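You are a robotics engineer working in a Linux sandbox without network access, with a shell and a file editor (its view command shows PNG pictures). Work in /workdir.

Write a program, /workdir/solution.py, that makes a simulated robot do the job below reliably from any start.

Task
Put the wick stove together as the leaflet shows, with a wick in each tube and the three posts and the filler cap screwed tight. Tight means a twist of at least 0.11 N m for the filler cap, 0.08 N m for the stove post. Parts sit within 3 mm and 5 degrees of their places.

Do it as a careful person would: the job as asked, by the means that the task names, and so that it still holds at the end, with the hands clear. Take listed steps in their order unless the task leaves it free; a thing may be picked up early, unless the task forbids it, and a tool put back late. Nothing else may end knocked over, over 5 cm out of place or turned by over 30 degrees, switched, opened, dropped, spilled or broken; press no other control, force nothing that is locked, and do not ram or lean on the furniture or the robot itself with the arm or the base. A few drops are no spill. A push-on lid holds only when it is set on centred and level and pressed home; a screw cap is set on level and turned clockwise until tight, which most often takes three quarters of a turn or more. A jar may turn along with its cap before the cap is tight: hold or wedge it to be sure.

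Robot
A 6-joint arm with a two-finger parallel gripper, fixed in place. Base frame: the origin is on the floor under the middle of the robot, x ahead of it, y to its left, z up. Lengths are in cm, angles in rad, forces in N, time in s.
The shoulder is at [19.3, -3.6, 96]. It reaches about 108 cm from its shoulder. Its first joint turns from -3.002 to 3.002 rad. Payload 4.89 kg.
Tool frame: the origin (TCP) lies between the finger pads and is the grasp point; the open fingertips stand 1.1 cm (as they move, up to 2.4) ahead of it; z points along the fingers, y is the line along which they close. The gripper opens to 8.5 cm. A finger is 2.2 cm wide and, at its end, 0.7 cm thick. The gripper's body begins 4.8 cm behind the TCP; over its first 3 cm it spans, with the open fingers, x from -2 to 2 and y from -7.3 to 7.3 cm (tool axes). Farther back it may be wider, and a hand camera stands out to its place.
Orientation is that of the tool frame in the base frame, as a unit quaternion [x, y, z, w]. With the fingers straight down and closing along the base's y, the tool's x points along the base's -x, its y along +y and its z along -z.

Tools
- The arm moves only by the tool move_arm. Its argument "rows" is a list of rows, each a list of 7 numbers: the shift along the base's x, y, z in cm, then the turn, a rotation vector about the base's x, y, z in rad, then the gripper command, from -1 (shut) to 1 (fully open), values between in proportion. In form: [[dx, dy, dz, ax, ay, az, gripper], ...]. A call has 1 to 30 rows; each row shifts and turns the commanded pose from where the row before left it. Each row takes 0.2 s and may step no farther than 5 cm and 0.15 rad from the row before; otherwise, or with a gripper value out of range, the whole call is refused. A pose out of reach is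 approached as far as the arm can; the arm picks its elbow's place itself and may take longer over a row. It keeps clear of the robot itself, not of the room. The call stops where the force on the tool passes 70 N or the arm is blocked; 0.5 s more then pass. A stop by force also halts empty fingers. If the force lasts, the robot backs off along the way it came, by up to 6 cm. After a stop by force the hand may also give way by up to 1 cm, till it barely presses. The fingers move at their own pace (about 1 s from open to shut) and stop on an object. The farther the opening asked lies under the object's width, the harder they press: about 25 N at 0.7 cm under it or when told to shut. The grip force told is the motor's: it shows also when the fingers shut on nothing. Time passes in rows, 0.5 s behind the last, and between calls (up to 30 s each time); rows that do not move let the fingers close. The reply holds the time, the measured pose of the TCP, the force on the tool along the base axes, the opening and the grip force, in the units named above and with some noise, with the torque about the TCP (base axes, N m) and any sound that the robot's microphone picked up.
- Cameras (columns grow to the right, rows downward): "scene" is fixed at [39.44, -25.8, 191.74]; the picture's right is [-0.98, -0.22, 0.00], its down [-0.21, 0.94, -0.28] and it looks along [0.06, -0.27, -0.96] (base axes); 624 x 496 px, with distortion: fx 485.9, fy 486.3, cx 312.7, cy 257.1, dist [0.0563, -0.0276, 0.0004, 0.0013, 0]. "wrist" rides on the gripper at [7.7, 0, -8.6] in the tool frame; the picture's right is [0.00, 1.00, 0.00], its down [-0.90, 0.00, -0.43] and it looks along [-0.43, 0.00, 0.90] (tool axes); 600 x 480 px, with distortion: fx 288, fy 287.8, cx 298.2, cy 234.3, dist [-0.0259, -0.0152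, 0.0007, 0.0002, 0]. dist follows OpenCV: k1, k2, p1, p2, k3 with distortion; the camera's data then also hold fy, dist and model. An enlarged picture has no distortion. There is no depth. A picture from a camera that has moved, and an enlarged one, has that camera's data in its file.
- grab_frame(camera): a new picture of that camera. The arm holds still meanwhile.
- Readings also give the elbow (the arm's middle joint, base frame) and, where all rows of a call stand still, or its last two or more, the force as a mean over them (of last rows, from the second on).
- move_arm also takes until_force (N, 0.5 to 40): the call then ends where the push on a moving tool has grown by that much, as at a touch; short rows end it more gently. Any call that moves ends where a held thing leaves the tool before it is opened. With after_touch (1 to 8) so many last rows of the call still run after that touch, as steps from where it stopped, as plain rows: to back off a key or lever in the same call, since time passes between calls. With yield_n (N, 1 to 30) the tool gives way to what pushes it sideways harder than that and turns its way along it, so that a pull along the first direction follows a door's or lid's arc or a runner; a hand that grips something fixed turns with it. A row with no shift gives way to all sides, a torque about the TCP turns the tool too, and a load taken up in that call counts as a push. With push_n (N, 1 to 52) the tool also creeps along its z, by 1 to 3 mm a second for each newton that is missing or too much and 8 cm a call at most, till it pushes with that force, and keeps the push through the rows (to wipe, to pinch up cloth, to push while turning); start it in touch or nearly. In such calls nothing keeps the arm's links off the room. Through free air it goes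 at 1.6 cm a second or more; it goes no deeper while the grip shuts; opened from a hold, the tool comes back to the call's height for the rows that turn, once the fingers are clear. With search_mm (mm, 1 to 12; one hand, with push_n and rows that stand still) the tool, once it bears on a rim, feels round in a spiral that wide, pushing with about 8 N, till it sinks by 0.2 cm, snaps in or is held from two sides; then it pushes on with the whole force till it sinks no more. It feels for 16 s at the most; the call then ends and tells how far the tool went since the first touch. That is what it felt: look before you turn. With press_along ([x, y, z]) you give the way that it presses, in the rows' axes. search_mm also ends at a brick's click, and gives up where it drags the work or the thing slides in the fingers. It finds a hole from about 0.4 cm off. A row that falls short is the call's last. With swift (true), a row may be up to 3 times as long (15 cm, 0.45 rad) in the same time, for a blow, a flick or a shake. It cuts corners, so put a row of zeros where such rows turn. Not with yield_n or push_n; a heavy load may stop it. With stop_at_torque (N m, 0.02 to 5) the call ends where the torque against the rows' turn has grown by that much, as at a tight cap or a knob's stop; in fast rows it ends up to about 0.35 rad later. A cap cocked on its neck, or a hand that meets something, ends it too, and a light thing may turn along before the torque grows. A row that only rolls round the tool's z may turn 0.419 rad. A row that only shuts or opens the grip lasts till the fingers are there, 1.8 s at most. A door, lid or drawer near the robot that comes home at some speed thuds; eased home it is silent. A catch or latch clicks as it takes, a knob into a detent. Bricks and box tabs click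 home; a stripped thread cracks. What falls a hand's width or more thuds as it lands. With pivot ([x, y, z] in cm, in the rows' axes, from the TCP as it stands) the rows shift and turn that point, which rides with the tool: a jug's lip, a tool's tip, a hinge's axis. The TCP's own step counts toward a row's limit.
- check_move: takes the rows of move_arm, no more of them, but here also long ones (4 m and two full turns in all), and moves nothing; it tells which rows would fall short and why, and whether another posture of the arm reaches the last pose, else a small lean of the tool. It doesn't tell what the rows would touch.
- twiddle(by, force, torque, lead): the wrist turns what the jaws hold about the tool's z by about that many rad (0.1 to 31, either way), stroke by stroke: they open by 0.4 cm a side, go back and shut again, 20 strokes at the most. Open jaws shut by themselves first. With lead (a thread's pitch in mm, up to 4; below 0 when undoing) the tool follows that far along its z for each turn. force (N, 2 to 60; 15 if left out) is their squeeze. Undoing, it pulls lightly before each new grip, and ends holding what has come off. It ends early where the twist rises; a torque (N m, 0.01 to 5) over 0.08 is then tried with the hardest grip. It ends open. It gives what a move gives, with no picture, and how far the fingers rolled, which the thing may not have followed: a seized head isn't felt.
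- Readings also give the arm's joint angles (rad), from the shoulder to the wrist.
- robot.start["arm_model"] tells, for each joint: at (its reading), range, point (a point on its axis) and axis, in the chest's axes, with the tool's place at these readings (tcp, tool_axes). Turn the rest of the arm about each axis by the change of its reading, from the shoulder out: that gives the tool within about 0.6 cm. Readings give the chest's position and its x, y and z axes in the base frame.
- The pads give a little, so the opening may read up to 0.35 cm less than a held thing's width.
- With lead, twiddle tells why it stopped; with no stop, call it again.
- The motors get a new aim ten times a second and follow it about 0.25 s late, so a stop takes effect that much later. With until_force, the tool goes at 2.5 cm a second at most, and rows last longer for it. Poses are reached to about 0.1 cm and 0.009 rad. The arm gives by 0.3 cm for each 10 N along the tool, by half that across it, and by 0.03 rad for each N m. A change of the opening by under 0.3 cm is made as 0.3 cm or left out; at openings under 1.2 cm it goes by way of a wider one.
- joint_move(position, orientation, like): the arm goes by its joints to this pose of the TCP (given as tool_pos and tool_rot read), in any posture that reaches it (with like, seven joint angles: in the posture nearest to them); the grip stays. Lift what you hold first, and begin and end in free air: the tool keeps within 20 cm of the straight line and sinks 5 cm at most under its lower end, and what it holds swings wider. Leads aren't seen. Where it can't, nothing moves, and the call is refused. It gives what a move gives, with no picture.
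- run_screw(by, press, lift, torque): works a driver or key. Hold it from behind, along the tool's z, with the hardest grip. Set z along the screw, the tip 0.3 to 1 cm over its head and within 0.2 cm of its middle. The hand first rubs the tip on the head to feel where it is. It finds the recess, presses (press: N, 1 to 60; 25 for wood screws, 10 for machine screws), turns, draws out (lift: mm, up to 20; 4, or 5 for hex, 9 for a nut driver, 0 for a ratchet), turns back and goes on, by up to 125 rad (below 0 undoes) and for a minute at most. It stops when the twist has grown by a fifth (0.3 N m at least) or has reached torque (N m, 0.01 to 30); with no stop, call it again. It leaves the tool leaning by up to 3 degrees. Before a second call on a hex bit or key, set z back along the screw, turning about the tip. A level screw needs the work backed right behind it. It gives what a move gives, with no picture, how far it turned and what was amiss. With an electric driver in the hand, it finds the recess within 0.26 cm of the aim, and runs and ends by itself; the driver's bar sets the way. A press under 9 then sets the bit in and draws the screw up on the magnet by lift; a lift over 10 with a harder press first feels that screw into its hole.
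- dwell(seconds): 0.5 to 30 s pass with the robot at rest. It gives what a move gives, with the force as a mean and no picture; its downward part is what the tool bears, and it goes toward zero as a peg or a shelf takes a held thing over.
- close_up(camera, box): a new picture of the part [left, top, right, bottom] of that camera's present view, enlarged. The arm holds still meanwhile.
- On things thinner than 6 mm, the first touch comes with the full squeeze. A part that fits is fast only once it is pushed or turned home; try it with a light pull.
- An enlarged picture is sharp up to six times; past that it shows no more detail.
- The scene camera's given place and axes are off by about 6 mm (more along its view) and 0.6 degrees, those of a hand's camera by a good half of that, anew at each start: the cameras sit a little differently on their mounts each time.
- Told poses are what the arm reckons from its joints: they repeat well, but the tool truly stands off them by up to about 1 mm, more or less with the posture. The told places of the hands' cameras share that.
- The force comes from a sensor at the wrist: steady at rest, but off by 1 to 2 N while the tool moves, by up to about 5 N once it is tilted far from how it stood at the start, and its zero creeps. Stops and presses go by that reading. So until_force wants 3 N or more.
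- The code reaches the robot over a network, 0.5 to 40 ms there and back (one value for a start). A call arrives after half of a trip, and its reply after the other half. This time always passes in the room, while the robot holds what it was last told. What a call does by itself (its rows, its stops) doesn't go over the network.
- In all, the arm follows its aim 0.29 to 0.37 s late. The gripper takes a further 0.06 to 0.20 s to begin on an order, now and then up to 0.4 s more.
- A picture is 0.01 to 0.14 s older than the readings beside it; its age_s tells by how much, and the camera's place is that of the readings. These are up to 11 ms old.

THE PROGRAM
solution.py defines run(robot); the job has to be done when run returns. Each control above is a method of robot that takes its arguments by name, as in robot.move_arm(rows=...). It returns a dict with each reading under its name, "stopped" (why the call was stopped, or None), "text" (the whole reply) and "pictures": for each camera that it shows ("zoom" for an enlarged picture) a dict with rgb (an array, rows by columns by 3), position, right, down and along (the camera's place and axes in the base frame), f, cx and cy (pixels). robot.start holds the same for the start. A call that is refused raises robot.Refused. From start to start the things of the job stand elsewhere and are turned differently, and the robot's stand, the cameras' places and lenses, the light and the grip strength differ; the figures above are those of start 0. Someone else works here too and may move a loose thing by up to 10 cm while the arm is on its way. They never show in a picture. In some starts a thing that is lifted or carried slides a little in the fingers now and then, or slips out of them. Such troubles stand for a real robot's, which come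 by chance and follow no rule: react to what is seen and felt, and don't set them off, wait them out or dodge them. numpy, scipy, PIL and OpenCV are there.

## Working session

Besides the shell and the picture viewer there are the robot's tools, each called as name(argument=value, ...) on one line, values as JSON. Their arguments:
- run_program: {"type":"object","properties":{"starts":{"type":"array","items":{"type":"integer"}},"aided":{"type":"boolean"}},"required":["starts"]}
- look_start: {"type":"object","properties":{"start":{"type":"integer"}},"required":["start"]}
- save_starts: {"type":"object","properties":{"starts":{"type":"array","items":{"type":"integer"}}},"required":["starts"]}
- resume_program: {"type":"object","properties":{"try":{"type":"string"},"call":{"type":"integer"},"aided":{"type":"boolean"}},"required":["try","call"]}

Start 0 reads:
clock: 0.0
tool_pos: [6.28, -49.94, 107.29]
tool_rot: [0.001, 1.0, -0.001, 0.0]
ft_force: [0.0, 0.0, 0.0]
wrist_torque: [0.0, 0.0, 0.0]
width: 8.52
finger_force: 0.0
joint angles: [-1.838, -0.012, 0.0, 1.763, 1.752, 1.571, -1.836]
elbow: [6.8, 0.3, 138.5]
chest position: [-0.01, 0.01, 95.99]
chest axes: [[1.0, 0.0, 0.0], [0.0, 1.0, 0.0], [0.0, 0.0, 1.0]]
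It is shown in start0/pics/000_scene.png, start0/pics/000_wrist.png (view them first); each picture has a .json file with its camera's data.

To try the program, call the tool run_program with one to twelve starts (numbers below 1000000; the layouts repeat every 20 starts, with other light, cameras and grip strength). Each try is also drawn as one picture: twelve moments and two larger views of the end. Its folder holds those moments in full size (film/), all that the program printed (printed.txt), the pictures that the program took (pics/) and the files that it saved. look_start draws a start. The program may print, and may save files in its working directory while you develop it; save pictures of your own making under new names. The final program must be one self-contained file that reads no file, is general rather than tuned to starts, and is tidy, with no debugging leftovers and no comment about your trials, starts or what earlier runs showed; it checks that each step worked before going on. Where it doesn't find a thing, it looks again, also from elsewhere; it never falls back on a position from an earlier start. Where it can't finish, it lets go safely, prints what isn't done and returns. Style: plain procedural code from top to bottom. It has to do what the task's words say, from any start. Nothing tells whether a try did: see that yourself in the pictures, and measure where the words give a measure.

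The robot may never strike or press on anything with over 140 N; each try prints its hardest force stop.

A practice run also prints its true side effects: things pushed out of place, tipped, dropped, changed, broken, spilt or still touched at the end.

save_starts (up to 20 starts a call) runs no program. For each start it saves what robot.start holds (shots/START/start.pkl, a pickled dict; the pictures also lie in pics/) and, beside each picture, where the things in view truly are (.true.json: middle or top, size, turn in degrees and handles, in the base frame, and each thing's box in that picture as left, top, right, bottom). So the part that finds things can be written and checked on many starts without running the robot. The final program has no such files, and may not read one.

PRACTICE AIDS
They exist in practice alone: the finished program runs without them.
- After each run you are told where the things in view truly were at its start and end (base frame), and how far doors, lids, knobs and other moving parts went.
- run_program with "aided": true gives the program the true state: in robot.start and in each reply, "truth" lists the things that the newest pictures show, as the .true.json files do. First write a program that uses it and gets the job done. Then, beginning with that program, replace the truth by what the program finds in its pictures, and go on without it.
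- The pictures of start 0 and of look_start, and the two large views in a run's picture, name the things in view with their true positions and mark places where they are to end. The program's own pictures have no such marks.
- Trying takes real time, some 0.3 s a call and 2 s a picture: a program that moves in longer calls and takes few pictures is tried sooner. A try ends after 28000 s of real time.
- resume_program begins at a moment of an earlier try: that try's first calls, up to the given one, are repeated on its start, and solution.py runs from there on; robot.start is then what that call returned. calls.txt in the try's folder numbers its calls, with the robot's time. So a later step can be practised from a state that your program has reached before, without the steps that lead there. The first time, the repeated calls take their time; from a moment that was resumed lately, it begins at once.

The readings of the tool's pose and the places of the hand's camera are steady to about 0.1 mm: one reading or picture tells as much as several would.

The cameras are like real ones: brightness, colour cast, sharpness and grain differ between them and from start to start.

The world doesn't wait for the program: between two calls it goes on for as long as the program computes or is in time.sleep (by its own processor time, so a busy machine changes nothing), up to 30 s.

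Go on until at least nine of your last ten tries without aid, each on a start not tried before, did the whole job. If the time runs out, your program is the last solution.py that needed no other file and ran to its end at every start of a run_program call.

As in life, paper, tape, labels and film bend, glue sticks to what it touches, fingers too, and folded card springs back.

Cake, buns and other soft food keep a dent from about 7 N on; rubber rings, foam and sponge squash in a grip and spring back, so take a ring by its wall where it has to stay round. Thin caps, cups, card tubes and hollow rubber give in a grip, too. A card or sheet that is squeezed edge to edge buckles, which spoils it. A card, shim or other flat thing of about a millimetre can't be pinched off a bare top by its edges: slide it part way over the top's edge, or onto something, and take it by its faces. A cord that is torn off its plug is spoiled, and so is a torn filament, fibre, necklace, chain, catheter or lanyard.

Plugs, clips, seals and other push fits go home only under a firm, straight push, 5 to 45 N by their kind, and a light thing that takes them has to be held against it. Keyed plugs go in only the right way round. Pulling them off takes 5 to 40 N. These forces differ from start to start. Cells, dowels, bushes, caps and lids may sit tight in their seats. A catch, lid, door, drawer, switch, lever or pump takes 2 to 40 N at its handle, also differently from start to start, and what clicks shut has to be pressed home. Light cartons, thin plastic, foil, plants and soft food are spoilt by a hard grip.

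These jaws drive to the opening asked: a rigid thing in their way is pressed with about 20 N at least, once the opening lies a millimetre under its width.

```bash
cd /workdir; ls -laR . | head -50; cat start0/pics/*.json; nproc; python3 -V
```

```text
.:
total 16
drwxr-xr-x  4 agent agent 4096 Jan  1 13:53 .
drwxr-xr-x 22 root  root  4096 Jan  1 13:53 ..
drwxr-xr-x  2 agent agent 4096 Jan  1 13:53 pics
drwxr-xr-x  3 agent agent 4096 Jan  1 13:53 start0

./pics:
total 8
drwxr-xr-x 2 agent agent 4096 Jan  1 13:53 .
drwxr-xr-x 4 agent agent 4096 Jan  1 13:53 ..

./start0:
total 12
drwxr-xr-x 3 agent agent 4096 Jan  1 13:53 .
drwxr-xr-x 4 agent agent 4096 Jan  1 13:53 ..
drwxr-xr-x 2 agent agent 4096 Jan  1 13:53 pics

./start0/pics:
total 964
drwxr-xr-x 2 agent agent   4096 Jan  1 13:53 .
drwxr-xr-x 3 agent agent   4096 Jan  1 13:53 ..
-rw-r--r-- 1 agent agent    273 Jan  1  1970 000_scene.json
-rw-r--r-- 1 agent agent 504924 Jan  1  1970 000_scene.png
-rw-r--r-- 1 agent agent    269 Jan  1  1970 000_wrist.json
-rw-r--r-- 1 agent agent 460926 Jan  1  1970 000_wrist.png
{"position": [39.44, -25.8, 191.74], "right": [-0.9757, -0.2191, 0.0], "down": [-0.2103, 0.9366, -0.2801], "along": [0.0614, -0.2733, -0.96], "f": 485.9, "cx": 312.7, "cy": 257.1, "fy": 486.3, "dist": [0.0563, -0.0276, 0.0004, 0.0013, 0], "model": "radial", "age_s": 0.072}{"position": [-1.46, -49.87, 115.77], "right": [0.0, 1.0, -0.0012], "down": [0.903, 0.0005, 0.4297], "along": [0.4297, -0.0011, -0.903], "f": 288.0, "cx": 298.2, "cy": 234.3, "fy": 287.8, "dist": [-0.0259, -0.0152, 0.0007, 0.0002, 0], "model": "radial", "age_s": 0.037}2
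Python 3.13.15
```

View /workdir/start0/pics/000_scene.png

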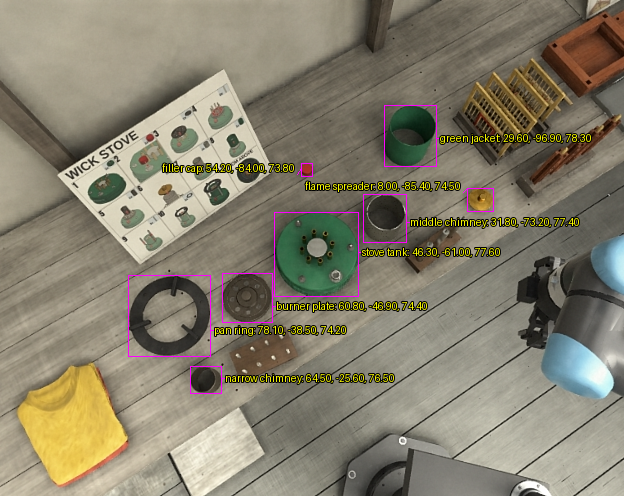

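View /workdir/start0/pics/000_wrist.png

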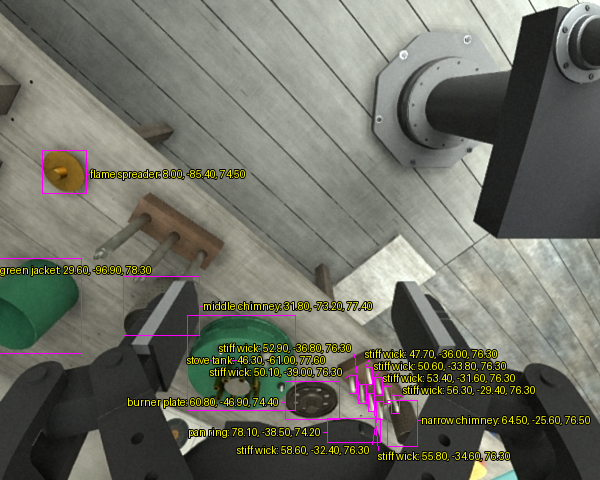

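save_starts(starts=[0,1,2,3,4,5,6,7,8,9,10,11,12,13,14,15,16,17,18,19])

```text
shots/0: start.pkl, pics/000_scene.true.json, pics/000_wrist.true.json
shots/1: start.pkl, pics/000_scene.true.json, pics/000_wrist.true.json
shots/2: start.pkl, pics/000_scene.true.json, pics/000_wrist.true.json
shots/3: start.pkl, pics/000_scene.true.json, pics/000_wrist.true.json
shots/4: start.pkl, pics/000_scene.true.json, pics/000_wrist.true.json
shots/5: start.pkl, pics/000_scene.true.json, pics/000_wrist.true.json
shots/6: start.pkl, pics/000_scene.true.json, pics/000_wrist.true.json
shots/7: start.pkl, pics/000_scene.true.json, pics/000_wrist.true.json
shots/8: start.pkl, pics/000_scene.true.json, pics/000_wrist.true.json
shots/9: start.pkl, pics/000_scene.true.json, pics/000_wrist.true.json
shots/10: start.pkl, pics/000_scene.true.json, pics/000_wrist.true.json
shots/11: start.pkl, pics/000_scene.true.json, pics/000_wrist.true.json
shots/12: start.pkl, pics/000_scene.true.json, pics/000_wrist.true.json
shots/13: start.pkl, pics/000_scene.true.json, pics/000_wrist.true.json
shots/14: start.pkl, pics/000_scene.true.json, pics/000_wrist.true.json
shots/15: start.pkl, pics/000_scene.true.json, pics/000_wrist.true.json
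shots/16: start.pkl, pics/000_scene.true.json, pics/000_wrist.true.json
shots/17: start.pkl, pics/000_scene.true.json, pics/000_wrist.true.json
shots/18: start.pkl, pics/000_scene.true.json, pics/000_wrist.true.json
shots/19: start.pkl, pics/000_scene.true.json, pics/000_wrist.true.json
```

look_start(start=1)

```text
clock: 0.0
tool_pos: [42.5, -42.65, 105.77]
tool_rot: [0.0, 1.0, -0.001, 0.0]
ft_force: [0.0, 0.0, 0.0]
wrist_torque: [0.0, 0.0, 0.0]
width: 8.52
finger_force: 0.0
joint angles: [-1.105, 0.145, 0.0, 1.634, 1.78, 1.571, -1.105]
elbow: [9.4, -5.21, 138.11]
chest position: [0.02, 0.0, 96.02]
chest axes: [[1.0, 0.0, 0.0], [0.0, 1.0, 0.0], [0.0, 0.0, 1.0]]
pictures: runs/002_start1/pics/000_scene.png, runs/002_start1/pics/000_wrist.png
```

```bash
cd /workdir; cat shots/0/pics/000_scene.true.json; echo; echo; cat shots/0/pics/000_wrist.true.json; echo; python3 -c "
import pickle
d=pickle.load(open('shots/0/start.pkl','rb'))
for k,v in d.items():
    if k=='pictures':
        for c,p in v.items(): print(c,{a:(b if a!='rgb' else b.shape) for a,b in p.items()})
    else: print(k,v)
"; pip list 2>/dev/null; free -g; which gcc g++ cc
```

```text
{"time_s": 0.0, "things": [{"name": "stove tank", "centre": [46.3, -61.0, 77.6], "size": [20.4, 20.4, 9.2], "yaw": -133.0, "tilt": 0, "foot_top_z": [73.0, 82.2], "box": [274, 212, 358, 296]}, {"name": "burner plate", "centre": [60.8, -46.9, 74.4], "size": [12.1, 12.1, 2.8], "yaw": -138.0, "tilt": 0, "foot_top_z": [73.0, 75.8], "box": [222, 273, 272, 322]}, {"name": "stiff wick", "centre": [56.3, -29.4, 76.3], "size": [0.8, 0.7, 5.6], "yaw": -142.0, "tilt": 0, "foot_top_z": [73.5, 79.1]}, {"name": "stiff wick", "centre": [53.4, -31.6, 76.3], "size": [0.8, 0.7, 5.6], "yaw": -142.0, "tilt": 0, "foot_top_z": [73.5, 79.1]}, {"name":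 "stiff wick", "centre": [50.6, -33.8, 76.3], "size": [0.8, 0.7, 5.6], "yaw": -142.0, "tilt": 0, "foot_top_z": [73.5, 79.1]}, {"name": "stiff wick", "centre": [47.7, -36.0, 76.3], "size": [0.8, 0.7, 5.6], "yaw": -142.0, "tilt": 0, "foot_top_z": [73.5, 79.1]}, {"name": "stiff wick", "centre": [58.6, -32.4, 76.3], "size": [0.8, 0.7, 5.6], "yaw": -142.0, "tilt": 0, "foot_top_z": [73.5, 79.1]}, {"name": "stiff wick", "centre": [55.8, -34.6, 76.3], "size": [0.8, 0.7, 5.6], "yaw": -142.0, "tilt": 0, "foot_top_z": [73.5, 79.1]}, {"name": "stiff wick", "centre": [52.9, -36.8, 76.3], "size": [0.8, 0.7, 5.6], "yaw": -142.0, "tilt": 0, "foot_top_z": [73.5, 79.1]}, {"name": "stiff wick", "centre": [50.1, -39.0, 76.3], "size": [0.8, 0.7, 5.6], "yaw": -142.0, "tilt": 0, "foot_top_z": [73.5, 79.1]}, {"name": "narrow chimney", "centre": [64.5, -25.6, 76.5], "size": [5.7, 5.7, 7.0], "yaw": -162.0, "tilt": 0, "foot_top_z": [73.0, 80.0], "box": [190, 366, 221, 393]}, {"name": "middle chimney", "centre": [31.8, -73.2, 77.4], "size": [9.3, 9.3, 8.8], "yaw": -134.0, "tilt": 0, "foot_top_z": [73.0, 81.8], "box": [363, 194, 406, 242]}, {"name": "green jacket", "centre": [29.6, -96.9, 78.3], "size": [11.6, 11.6, 10.6], "yaw": -94.0, "tilt": 0, "foot_top_z": [73.0, 83.6], "box": [384, 105, 436, 166]}, {"name": "flame spreader", "centre": [8.0, -85.4, 74.5], "size": [6.4, 6.4, 3.0], "yaw": -5.0, "tilt": 0, "foot_top_z": [73.0, 76.0], "box": [467, 188, 493, 211]}, {"name": "pan ring", "centre": [78.1, -38.5, 74.2], "size": [19.4, 19.2, 2.5], "yaw": -115.0, "tilt": 0, "foot_top_z": [73.0, 75.5], "box": [128, 275, 210, 356]}, {"name": "filler cap", "centre": [54.2, -84.0, 73.8], "size": [3.0, 3.0, 1.6], "yaw": -68.0, "tilt": 0, "foot_top_z": [73.0, 74.6], "box": [301, 163, 312, 176]}]}

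{"time_s": 0.0, "things": [{"name": "stove tank", "centre": [46.3, -61.0, 77.6], "size": [20.4, 20.4, 9.2], "yaw": -133.0, "tilt": 0, "foot_top_z": [73.0, 82.2], "box": [187, 315, 295, 410]}, {"name": "burner plate", "centre": [60.8, -46.9, 74.4], "size": [12.1, 12.1, 2.8], "yaw": -138.0, "tilt": 0, "foot_top_z": [73.0, 75.8], "box": [285, 381, 339, 419]}, {"name": "stiff wick", "centre": [56.3, -29.4, 76.3], "size": [0.8, 0.7, 5.6], "yaw": -142.0, "tilt": 0, "foot_top_z": [73.5, 79.1], "box": [391, 395, 399, 413]}, {"name": "stiff wick", "centre": [53.4, -31.6, 76.3], "size": [0.8, 0.7, 5.6], "yaw": -142.0, "tilt": 0, "foot_top_z": [73.5, 79.1], "box": [383, 386, 391, 403]}, {"name": "stiff wick", "centre": [50.6, -33.8, 76.3], "size": [0.8, 0.7, 5.6], "yaw": -142.0, "tilt": 0, "foot_top_z": [73.5, 79.1], "box": [374, 377, 382, 395]}, {"name": "stiff wick", "centre": [47.7, -36.0, 76.3], "size": [0.8, 0.7, 5.6], "yaw": -142.0, "tilt": 0, "foot_top_z": [73.5, 79.1], "box": [365, 367, 372, 384]}, {"name": "stiff wick", "centre": [58.6, -32.4, 76.3], "size": [0.8, 0.7, 5.6], "yaw": -142.0, "tilt": 0, "foot_top_z": [73.5, 79.1], "box": [376, 401, 383, 419]}, {"name": "stiff wick", "centre": [55.8, -34.6, 76.3], "size": [0.8, 0.7, 5.6], "yaw": -142.0, "tilt": 0, "foot_top_z": [73.5, 79.1], "box": [368, 393, 374, 411]}, {"name": "stiff wick", "centre": [52.9, -36.8, 76.3], "size": [0.8, 0.7, 5.6], "yaw": -142.0, "tilt": 0, "foot_top_z": [73.5, 79.1], "box": [358, 384, 366, 403]}, {"name": "stiff wick", "centre": [50.1, -39.0, 76.3], "size": [0.8, 0.7, 5.6], "yaw": -142.0, "tilt": 0, "foot_top_z": [73.5, 79.1], "box": [349, 375, 356, 393]}, {"name": "narrow chimney", "centre": [64.5, -25.6, 76.5], "size": [5.7, 5.7, 7.0], "yaw": -162.0, "tilt": 0, "foot_top_z": [73.0, 80.0], "box":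 [387, 400, 417, 446]}, {"name": "middle chimney", "centre": [31.8, -73.2, 77.4], "size": [9.3, 9.3, 8.8], "yaw": -134.0, "tilt": 0, "foot_top_z": [73.0, 81.8], "box": [123, 276, 199, 335]}, {"name": "green jacket", "centre": [29.6, -96.9, 78.3], "size": [11.6, 11.6, 10.6], "yaw": -94.0, "tilt": 0, "foot_top_z": [73.0, 83.6], "box": [-32, 258, 81, 353]}, {"name": "flame spreader", "centre": [8.0, -85.4, 74.5], "size": [6.4, 6.4, 3.0], "yaw": -5.0, "tilt": 0, "foot_top_z": [73.0, 76.0], "box": [42, 150, 86, 193]}, {"name": "pan ring", "centre": [78.1, -38.5, 74.2], "size": [19.4, 19.2, 2.5], "yaw": -115.0, "tilt": 0, "foot_top_z": [73.0, 75.5], "box": [327, 418, 380, 442]}, {"name": "filler cap", "centre": [54.2, -84.0, 73.8], "size": [3.0, 3.0, 1.6], "yaw": -68.0, "tilt": 0, "foot_top_z": [73.0, 74.6]}]}
stopped None
text clock: 0.0
tool_pos: [6.28, -49.94, 107.29]
tool_rot: [0.001, 1.0, -0.001, 0.0]
ft_force: [0.0, 0.0, 0.0]
wrist_torque: [0.0, 0.0, 0.0]
width: 8.52
finger_force: 0.0
joint angles: [-1.838, -0.012, 0.0, 1.763, 1.752, 1.571, -1.836]
elbow: [6.8, 0.3, 138.5]
chest position: [-0.01, 0.01, 95.99]
chest axes: [[1.0, 0.0, 0.0], [0.0, 1.0, 0.0], [0.0, 0.0, 1.0]]
clock 0.0
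tool_pos [6.28, -49.94, 107.29]
tool_rot [0.001, 1.0, -0.001, 0.0]
ft_force [0.0, 0.0, 0.0]
wrist_torque [0.0, 0.0, 0.0]
width 8.52
finger_force 0.0
joint angles [-1.838, -0.012, 0.0, 1.763, 1.752, 1.571, -1.836]
elbow [6.8, 0.3, 138.5]
chest position [-0.01, 0.01, 95.99]
chest axes [[1.0, 0.0, 0.0], [0.0, 1.0, 0.0], [0.0, 0.0, 1.0]]
scene {'position': array([ 39.44, -25.8 , 191.74]), 'right': array([-0.9757, -0.2191,  0.    ]), 'down': array([-0.2103,  0.9366, -0.2801]), 'along': array([ 0.0614, -0.2733, -0.96  ]), 'f': 485.9, 'cx': 312.7, 'cy': 257.1, 'fy': 486.3, 'dist': array([ 0.0563, -0.0276,  0.0004,  0.0013,  0.    ]), 'model': 'radial', 'age_s': 0.072, 'rgb': (496, 624, 3)}
wrist {'position': array([ -1.46, -49.87, 115.77]), 'right': array([ 0.    ,  1.    , -0.0012]), 'down': array([9.030e-01, 5.000e-04, 4.297e-01]), 'along': array([ 0.4297, -0.0011, -0.903 ]), 'f': 288.0, 'cx': 298.2, 'cy': 234.3, 'fy': 287.8, 'dist': array([-0.0259, -0.0152,  0.0007,  0.0002,  0.    ]), 'model': 'radial', 'age_s': 0.037, 'rgb': (480, 600, 3)}
arm_model {'at': [-1.83731, -0.01169, 0.0, 1.76226, 1.75161, 1.57045, -1.83626], 'range': [[-2.96706, 2.96706], [-1.65806, 1.95477], [0.0, 0.0], [0.03491, 2.86234], [-1.15192, 4.76475], [-2.96706, 2.96706], [-3.05433, 3.05433]], 'point': [[6.0, 0.0, 0.0], [19.31, -3.63, 0.0], [19.31, -3.63, 0.0], [6.81, 0.3, 42.5], [-3.35, -36.91, 35.49], [8.9, -40.26, 35.49], [6.27, -49.91, 25.5]], 'axis': [[0.0, 0.0, 1.0], [0.9647, -0.2634, 0.0], [0.0, 0.0, 0.0], [0.9647, -0.2634, 0.0], [-0.9647, 0.2634, 0.0], [0.2634, 0.9647, -0.0011], [0.0, -0.0012, -1.0]], 'slides': [False, False, False, False, False, False, False], 'tcp': [6.27, -49.93, 11.3], 'tool_axes': [[-1.0, 0.001, 0.0], [0.001, 1.0, -0.0012], [0.0, -0.0012, -1.0]]}
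               total        used        free      shared  buff/cache   available
Mem:               3           0           3           0           0           3
Swap:              0           0           0which: no gcc in (/usr/local/sbin:/usr/local/bin:/usr/sbin:/usr/bin:/sbin:/bin)
which: no g++ in (/usr/local/sbin:/usr/local/bin:/usr/sbin:/usr/bin:/sbin:/bin)
which: no cc in (/usr/local/sbin:/usr/local/bin:/usr/sbin:/usr/bin:/sbin:/bin)
```

View /workdir/runs/002_start1/pics/000_scene.png

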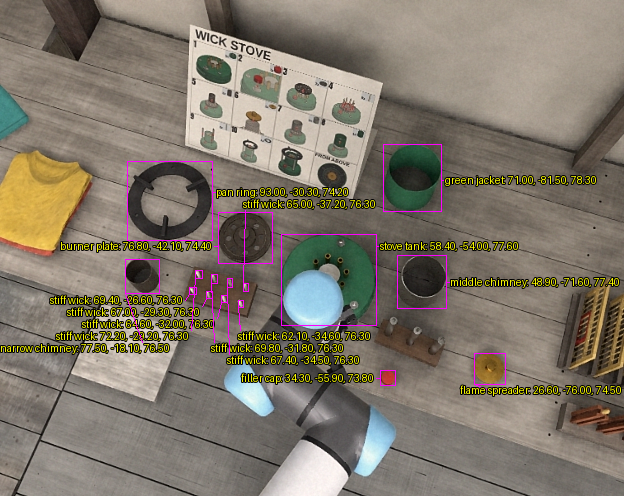

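View /workdir/runs/002_start1/pics/000_wrist.png

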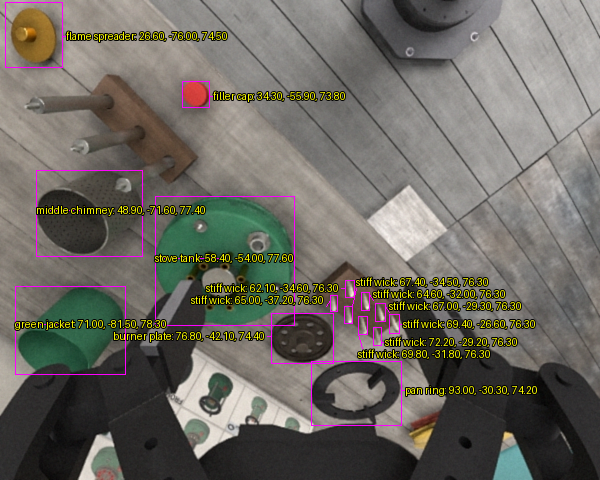

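```bash
cd /workdir; mkdir -p dev view; cat > dev/mont.py <<'E'
import pickle,numpy as np,cv2,json
for k in range(0,20,6):
    ims=[]
    for s in range(k,min(k+6,20)):
        d=pickle.load(open(f'shots/{s}/start.pkl','rb'))
        im=d['pictures']['scene']['rgb'][:,:,::-1].copy()
        cv2.putText(im,str(s),(5,25),0,0.9,(0,0,255),2)
        ims.append(im)
    while len(ims)<6: ims.append(ims[0]*0)
    cv2.imwrite(f'view/m{k}.png',np.vstack([np.hstack(ims[:3]),np.hstack(ims[3:])]))
for s in range(20):
    d=pickle.load(open(f'shots/{s}/start.pkl','rb'))
    T=json.load(open(f'shots/{s}/pics/000_scene.true.json'))['things']
    print(s,d['tool_pos'],d['chest position'],np.round(d['pictures']['scene']['position']),d['pictures']['scene']['rgb'].shape,d['pictures']['wrist']['rgb'].shape, d['pictures']['wrist']['f'], d['arm_model']['point'][0])
    print('   ',sum(t['name']=='stiff wick' for t in T),[(t['name'][:6],t['centre'],t['size']) for t in T if t['name'] not in('stiff wick',)])
E
python3 dev/mont.py; python3 -c "
import numpy,scipy,cv2,PIL;print(numpy.__version__,scipy.__version__,cv2.__version__,PIL.__version__)
import importlib.metadata as m; print([d.name for d in m.distributions()])"
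```

```text
0 [6.28, -49.94, 107.29] [-0.01, 0.01, 95.99] [ 39. -26. 192.] (496, 624, 3) (480, 600, 3) 288.0 [6.0, 0.0, 0.0]
    8 [('stove ', [46.3, -61.0, 77.6], [20.4, 20.4, 9.2]), ('burner', [60.8, -46.9, 74.4], [12.1, 12.1, 2.8]), ('narrow', [64.5, -25.6, 76.5], [5.7, 5.7, 7.0]), ('middle', [31.8, -73.2, 77.4], [9.3, 9.3, 8.8]), ('green ', [29.6, -96.9, 78.3], [11.6, 11.6, 10.6]), ('flame ', [8.0, -85.4, 74.5], [6.4, 6.4, 3.0]), ('pan ri', [78.1, -38.5, 74.2], [19.4, 19.2, 2.5]), ('filler', [54.2, -84.0, 73.8], [3.0, 3.0, 1.6])]
1 [42.5, -42.65, 105.77] [0.02, 0.0, 96.02] [ 22. -33. 219.] (496, 624, 3) (480, 600, 3) 288.0 [6.0, 0.0, 0.0]
    8 [('stove ', [58.4, -54.0, 77.6], [20.4, 20.4, 9.2]), ('burner', [76.8, -42.1, 74.4], [12.1, 12.1, 2.8]), ('narrow', [77.5, -18.1, 76.5], [5.7, 5.7, 7.0]), ('middle', [48.9, -71.6, 77.4], [9.3, 9.3, 8.8]), ('green ', [71.0, -81.5, 78.3], [11.6, 11.6, 10.6]), ('flame ', [26.6, -76.0, 74.5], [6.4, 6.4, 3.0]), ('pan ri', [93.0, -30.3, 74.2], [19.4, 19.2, 2.5]), ('filler', [34.3, -55.9, 73.8], [3.0, 3.0, 1.6])]
2 [29.12, -41.26, 99.2] [0.0, 0.0, 96.0] [ 50.  35. 158.] (496, 624, 3) (480, 600, 3) 288.0 [6.0, 0.0, 0.0]
    8 [('stove ', [57.3, -50.7, 77.6], [20.4, 20.4, 9.2]), ('burner', [78.7, -43.6, 74.4], [12.1, 12.1, 2.8]), ('narrow', [80.5, -10.7, 76.5], [5.7, 5.7, 7.0]), ('middle', [47.4, -66.0, 77.4], [9.3, 9.3, 8.8]), ('green ', [43.2, -79.6, 78.3], [11.6, 11.6, 10.6]), ('flame ', [25.0, -78.7, 74.5], [6.4, 6.4, 3.0]), ('pan ri', [88.7, -27.9, 74.2], [19.4, 19.2, 2.5]), ('filler', [36.9, -44.4, 73.8], [3.0, 3.0, 1.6])]
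3 [51.03, -23.61, 104.46] [0.01, 0.02, 96.0] [ 18. -43. 190.] (496, 624, 3) (480, 600, 3) 288.0 [6.0, 0.0, 0.0]
    8 [('stove ', [45.8, -55.2, 77.6], [20.4, 20.4, 9.2]), ('burner', [67.6, -47.2, 74.4], [12.1, 12.1, 2.8]), ('narrow', [65.0, -24.0, 76.5], [5.7, 5.7, 7.0]), ('middle', [57.7, -78.9, 77.4], [9.3, 9.3, 8.8]), ('green ', [19.4, -84.5, 78.3], [11.6, 11.6, 10.6]), ('flame ', [6.8, -77.1, 74.5], [6.4, 6.4, 3.0]), ('pan ri', [82.1, -33.4, 74.2], [19.4, 19.2, 2.5]), ('filler', [35.3, -71.5, 73.8], [3.0, 3.0, 1.6])]
4 [37.95, -42.43, 101.04] [0.0, -0.0, 96.01] [ 26. -30. 191.] (496, 624, 3) (480, 600, 3) 288.0 [6.0, 0.0, 0.0]
    8 [('stove ', [56.0, -55.8, 77.6], [20.4, 20.4, 9.2]), ('burner', [73.8, -45.3, 74.4], [12.1, 12.1, 2.8]), ('narrow', [76.5, -23.7, 76.5], [5.7, 5.7, 7.0]), ('middle', [45.4, -72.5, 77.4], [9.3, 9.3, 8.8]), ('green ', [36.2, -90.9, 78.3], [11.6, 11.6, 10.6]), ('flame ', [24.1, -77.1, 74.5], [6.4, 6.4, 3.0]), ('pan ri', [91.0, -33.5, 74.2], [19.4, 19.2, 2.5]), ('filler', [34.2, -55.1, 73.8], [3.0, 3.0, 1.6])]
5 [52.16, -23.3, 99.19] [-0.01, -0.01, 96.01] [ 14. -47. 188.] (496, 624, 3) (480, 600, 3) 288.0 [6.0, 0.0, 0.0]
    8 [('stove ', [50.9, -57.1, 77.6], [20.4, 20.4, 9.2]), ('burner', [69.7, -50.0, 74.4], [12.1, 12.1, 2.8]), ('narrow', [69.1, -19.4, 76.5], [5.7, 5.7, 7.0]), ('middle', [37.5, -70.7, 77.4], [9.3, 9.3, 8.8]), ('green ', [44.0, -84.4, 78.3], [11.6, 11.6, 10.6]), ('flame ', [17.2, -79.3, 74.5], [6.4, 6.4, 3.0]), ('pan ri', [81.9, -31.7, 74.2], [19.4, 19.2, 2.5]), ('filler', [7.8, -75.8, 73.8], [3.0, 3.0, 1.6])]
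6 [41.26, -36.71, 107.73] [0.01, 0.01, 96.01] [ 51. -14. 189.] (496, 624, 3) (480, 600, 3) 288.0 [6.0, 0.0, 0.0]
    8 [('stove ', [48.5, -57.9, 77.6], [20.4, 20.4, 9.2]), ('burner', [64.8, -46.1, 74.4], [12.1, 12.1, 2.8]), ('narrow', [64.4, -21.5, 76.5], [5.7, 5.7, 7.0]), ('middle', [33.8, -71.3, 77.4], [9.3, 9.3, 8.8]), ('green ', [21.3, -86.6, 78.3], [11.6, 11.6, 10.6]), ('flame ', [56.7, -75.2, 74.5], [6.4, 6.4, 3.0]), ('pan ri', [81.6, -35.0, 74.2], [19.4, 19.2, 2.5]), ('filler', [16.9, -64.0, 73.8], [3.0, 3.0, 1.6])]
7 [27.15, -42.47, 102.16] [0.01, 0.0, 96.01] [ 54.  -7. 190.] (496, 624, 3) (480, 600, 3) 288.0 [6.0, 0.0, 0.0]
    8 [('stove ', [59.9, -54.4, 77.6], [20.4, 20.4, 9.2]), ('burner', [80.8, -46.0, 74.4], [12.1, 12.1, 2.8]), ('narrow', [79.7, -13.4, 76.5], [5.7, 5.7, 7.0]), ('middle', [49.8, -72.5, 77.4], [9.3, 9.3, 8.8]), ('green ', [36.0, -82.8, 78.3], [11.6, 11.6, 10.6]), ('flame ', [22.3, -76.3, 74.5], [6.4, 6.4, 3.0]), ('pan ri', [94.6, -28.0, 74.2], [19.4, 19.2, 2.5]), ('filler', [70.5, -71.8, 73.8], [3.0, 3.0, 1.6])]
8 [13.74, -62.42, 107.57] [0.0, -0.01, 96.0] [ 38. -28. 194.] (496, 624, 3) (480, 600, 3) 288.0 [6.0, 0.0, 0.0]
    6 [('stove ', [52.2, -52.0, 77.6], [20.4, 20.4, 9.2]), ('burner', [73.3, -44.9, 74.4], [12.1, 12.1, 2.8]), ('narrow', [74.5, -14.5, 76.5], [5.7, 5.7, 7.0]), ('middle', [42.7, -74.1, 77.4], [9.3, 9.3, 8.8]), ('green ', [36.9, -91.6, 78.3], [11.6, 11.6, 10.6]), ('flame ', [18.0, -74.1, 74.5], [6.4, 6.4, 3.0]), ('pan ri', [87.1, -29.2, 74.2], [19.4, 19.2, 2.5]), ('filler', [21.7, -61.3, 73.8], [3.0, 3.0, 1.6]), ('stove ', [32.3, -60.2, 80.9], [1.5, 1.5, 14.8]), ('stove ', [28.6, -63.6, 80.9], [1.5, 1.5, 14.8])]
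9 [4.29, -46.65, 106.37] [0.02, 0.0, 96.0] [ 57. -24. 193.] (496, 624, 3) (480, 600, 3) 288.0 [6.0, 0.0, 0.0]
    0 [('stove ', [58.8, -58.6, 77.6], [20.4, 20.4, 9.2]), ('burner', [80.2, -46.9, 74.4], [12.1, 12.1, 2.8]), ('narrow', [78.4, -24.4, 76.5], [5.7, 5.7, 7.0]), ('middle', [44.3, -73.9, 77.4], [9.3, 9.3, 8.8]), ('green ', [39.4, -93.4, 78.3], [11.6, 11.6, 10.6]), ('flame ', [26.5, -83.9, 74.5], [6.4, 6.4, 3.0]), ('pan ri', [94.2, -33.4, 74.2], [19.4, 19.2, 2.5]), ('filler', [33.8, -61.8, 73.8], [3.0, 3.0, 1.6]), ('stove ', [39.3, -64.9, 80.9], [1.5, 1.5, 14.8]), ('stove ', [35.8, -68.4, 80.9], [1.5, 1.5, 14.8]), ('stove ', [32.2, -72.0, 80.9], [1.5, 1.5, 14.8])]
10 [20.59, -51.71, 106.85] [0.01, -0.0, 96.0] [ 33. -34. 194.] (496, 624, 3) (480, 600, 3) 288.0 [6.0, 0.0, 0.0]
    8 [('stove ', [52.7, -55.0, 77.6], [20.4, 20.4, 9.2]), ('burner', [69.7, -42.7, 74.4], [12.1, 12.1, 2.8]), ('narrow', [73.7, -15.5, 76.5], [5.7, 5.7, 7.0]), ('middle', [51.6, -83.2, 77.4], [9.3, 9.3, 8.8]), ('green ', [25.6, -89.1, 78.3], [11.6, 11.6, 10.6]), ('flame ', [14.5, -75.8, 74.5], [6.4, 6.4, 3.0]), ('pan ri', [86.2, -30.8, 74.2], [19.4, 19.2, 2.5]), ('filler', [48.4, -72.2, 73.8], [3.0, 3.0, 1.6])]
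11 [55.49, -7.92, 110.01] [-0.01, 0.01, 95.99] [ 49.  -9. 186.] (496, 624, 3) (480, 600, 3) 288.0 [6.0, 0.0, 0.0]
    8 [('stove ', [55.0, -55.2, 77.6], [20.4, 20.4, 9.2]), ('burner', [71.4, -42.2, 74.4], [12.1, 12.1, 2.8]), ('narrow', [69.8, -18.5, 76.5], [5.7, 5.7, 7.0]), ('middle', [43.0, -69.5, 77.4], [9.3, 9.3, 8.8]), ('green ', [43.3, -91.7, 78.3], [11.6, 11.6, 10.6]), ('flame ', [24.8, -82.0, 74.5], [6.4, 6.4, 3.0]), ('pan ri', [86.6, -28.7, 74.2], [19.4, 19.2, 2.5]), ('filler', [50.4, -37.2, 73.8], [3.0, 3.0, 1.6])]
12 [27.24, -50.43, 109.08] [-0.01, -0.01, 96.01] [ 53. -11. 188.] (496, 624, 3) (480, 600, 3) 288.0 [6.0, 0.0, 0.0]
    8 [('stove ', [62.1, -49.8, 77.6], [20.4, 20.4, 9.2]), ('burner', [85.2, -40.5, 74.4], [12.1, 12.1, 2.8]), ('narrow', [79.2, -10.2, 76.5], [5.7, 5.7, 7.0]), ('middle', [55.3, -68.7, 77.4], [9.3, 9.3, 8.8]), ('green ', [62.2, -84.7, 78.3], [11.6, 11.6, 10.6]), ('flame ', [25.8, -76.4, 74.5], [6.4, 6.4, 3.0]), ('pan ri', [96.6, -22.9, 74.2], [19.4, 19.2, 2.5]), ('filler', [21.6, -68.4, 73.8], [3.0, 3.0, 1.6])]
13 [56.82, -14.77, 109.27] [0.01, 0.0, 96.0] [  3. -37. 187.] (496, 624, 3) (480, 600, 3) 288.0 [6.0, 0.0, 0.0]
    8 [('stove ', [51.1, -44.4, 77.6], [20.4, 20.4, 9.2]), ('burner', [71.3, -35.4, 74.4], [12.1, 12.1, 2.8]), ('narrow', [72.3, -5.0, 76.5], [5.7, 5.7, 7.0]), ('middle', [35.9, -58.7, 77.4], [9.3, 9.3, 8.8]), ('green ', [41.5, -74.6, 78.3], [11.6, 11.6, 10.6]), ('flame ', [12.4, -72.5, 74.5], [6.4, 6.4, 3.0]), ('pan ri', [83.3, -18.2, 74.2], [19.4, 19.2, 2.5]), ('filler', [30.4, -40.0, 73.8], [3.0, 3.0, 1.6])]
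14 [32.19, -34.12, 102.71] [0.01, 0.01, 96.02] [ 31. -25. 191.] (496, 624, 3) (480, 600, 3) 288.0 [6.0, 0.0, 0.0]
    8 [('stove ', [40.6, -49.6, 77.6], [20.4, 20.4, 9.2]), ('burner', [61.6, -40.2, 74.4], [12.1, 12.1, 2.8]), ('narrow', [62.2, -12.2, 76.5], [5.7, 5.7, 7.0]), ('middle', [29.0, -68.1, 77.4], [9.3, 9.3, 8.8]), ('green ', [40.4, -78.5, 78.3], [11.6, 11.6, 10.6]), ('flame ', [5.0, -73.3, 74.5], [6.4, 6.4, 3.0]), ('pan ri', [74.6, -22.5, 74.2], [19.4, 19.2, 2.5]), ('filler', [11.9, -56.7, 73.8], [3.0, 3.0, 1.6])]
15 [32.32, -36.0, 100.83] [0.02, -0.01, 95.99] [ 32. -40. 195.] (496, 624, 3) (480, 600, 3) 288.0 [6.0, 0.0, 0.0]
    8 [('stove ', [51.0, -59.8, 77.6], [20.4, 20.4, 9.2]), ('burner', [69.8, -49.7, 74.4], [12.1, 12.1, 2.8]), ('narrow', [70.1, -27.2, 76.5], [5.7, 5.7, 7.0]), ('middle', [43.8, -84.6, 77.4], [9.3, 9.3, 8.8]), ('green ', [31.6, -100.5, 78.3], [11.6, 11.6, 10.6]), ('flame ', [11.9, -85.1, 74.5], [6.4, 6.4, 3.0]), ('pan ri', [86.1, -37.3, 74.2], [19.4, 19.2, 2.5]), ('filler', [43.4, -45.8, 73.8], [3.0, 3.0, 1.6])]
16 [42.44, -27.24, 106.53] [0.0, -0.01, 96.0] [ 19. -68. 187.] (496, 624, 3) (480, 600, 3) 288.0 [6.0, 0.0, 0.0]
    8 [('stove ', [53.0, -54.3, 77.6], [20.4, 20.4, 9.2]), ('burner', [71.3, -43.8, 74.4], [12.1, 12.1, 2.8]), ('narrow', [70.0, -15.6, 76.5], [5.7, 5.7, 7.0]), ('middle', [40.8, -66.2, 77.4], [9.3, 9.3, 8.8]), ('green ', [38.5, -83.8, 78.3], [11.6, 11.6, 10.6]), ('flame ', [19.2, -84.8, 74.5], [6.4, 6.4, 3.0]), ('pan ri', [83.5, -26.6, 74.2], [19.4, 19.2, 2.5]), ('filler', [21.3, -59.1, 73.8], [3.0, 3.0, 1.6])]
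17 [59.29, -14.36, 104.47] [-0.01, 0.01, 96.0] [ 13. -46. 188.] (496, 624, 3) (480, 600, 3) 288.0 [6.0, 0.0, 0.0]
    8 [('stove ', [46.1, -57.1, 77.6], [20.4, 20.4, 9.2]), ('burner', [68.1, -44.5, 74.4], [12.1, 12.1, 2.8]), ('narrow', [63.2, -20.3, 76.5], [5.7, 5.7, 7.0]), ('middle', [52.6, -79.8, 77.4], [9.3, 9.3, 8.8]), ('green ', [30.5, -94.9, 78.3], [11.6, 11.6, 10.6]), ('flame ', [16.4, -81.4, 74.5], [6.4, 6.4, 3.0]), ('pan ri', [84.6, -30.8, 74.2], [19.4, 19.2, 2.5]), ('filler', [54.4, -28.5, 73.8], [3.0, 3.0, 1.6])]
18 [61.95, -7.66, 107.36] [-0.01, 0.0, 96.01] [ 23. -38. 190.] (496, 624, 3) (480, 600, 3) 288.0 [6.0, 0.0, 0.0]
    8 [('stove ', [57.9, -58.6, 77.6], [20.4, 20.4, 9.2]), ('burner', [82.8, -52.3, 74.4], [12.1, 12.1, 2.8]), ('narrow', [73.8, -24.8, 76.5], [5.7, 5.7, 7.0]), ('middle', [46.4, -81.2, 77.4], [9.3, 9.3, 8.8]), ('green ', [33.4, -95.4, 78.3], [11.6, 11.6, 10.6]), ('flame ', [15.7, -84.5, 74.5], [6.4, 6.4, 3.0]), ('pan ri', [92.3, -30.8, 74.2], [19.4, 19.2, 2.5]), ('filler', [33.3, -63.0, 73.8], [3.0, 3.0, 1.6])]
19 [57.84, 5.04, 109.16] [0.0, -0.01, 96.02] [ 37. -26. 193.] (496, 624, 3) (480, 600, 3) 288.0 [6.0, 0.0, 0.0]
    8 [('stove ', [55.7, -46.5, 77.6], [20.4, 20.4, 9.2]), ('burner', [71.7, -30.0, 74.4], [12.1, 12.1, 2.8]), ('narrow', [75.7, -8.2, 76.5], [5.7, 5.7, 7.0]), ('middle', [39.5, -62.5, 77.4], [9.3, 9.3, 8.8]), ('green ', [43.0, -80.7, 78.3], [11.6, 11.6, 10.6]), ('flame ', [19.4, -65.1, 74.5], [6.4, 6.4, 3.0]), ('pan ri', [88.7, -20.9, 74.2], [19.4, 19.2, 2.5]), ('filler', [28.9, -47.2, 73.8], [3.0, 3.0, 1.6])]
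2.3.5 1.16.1 4.12.0 12.3.0
['opencv-python-headless', 'PyOpenGL', 'scipy', 'pillow', 'fsspec', 'numpy', 'absl-py', 'glfw', 'mujoco', 'etils', 'typing_extensions', 'importlib_resources', 'zipp']
```

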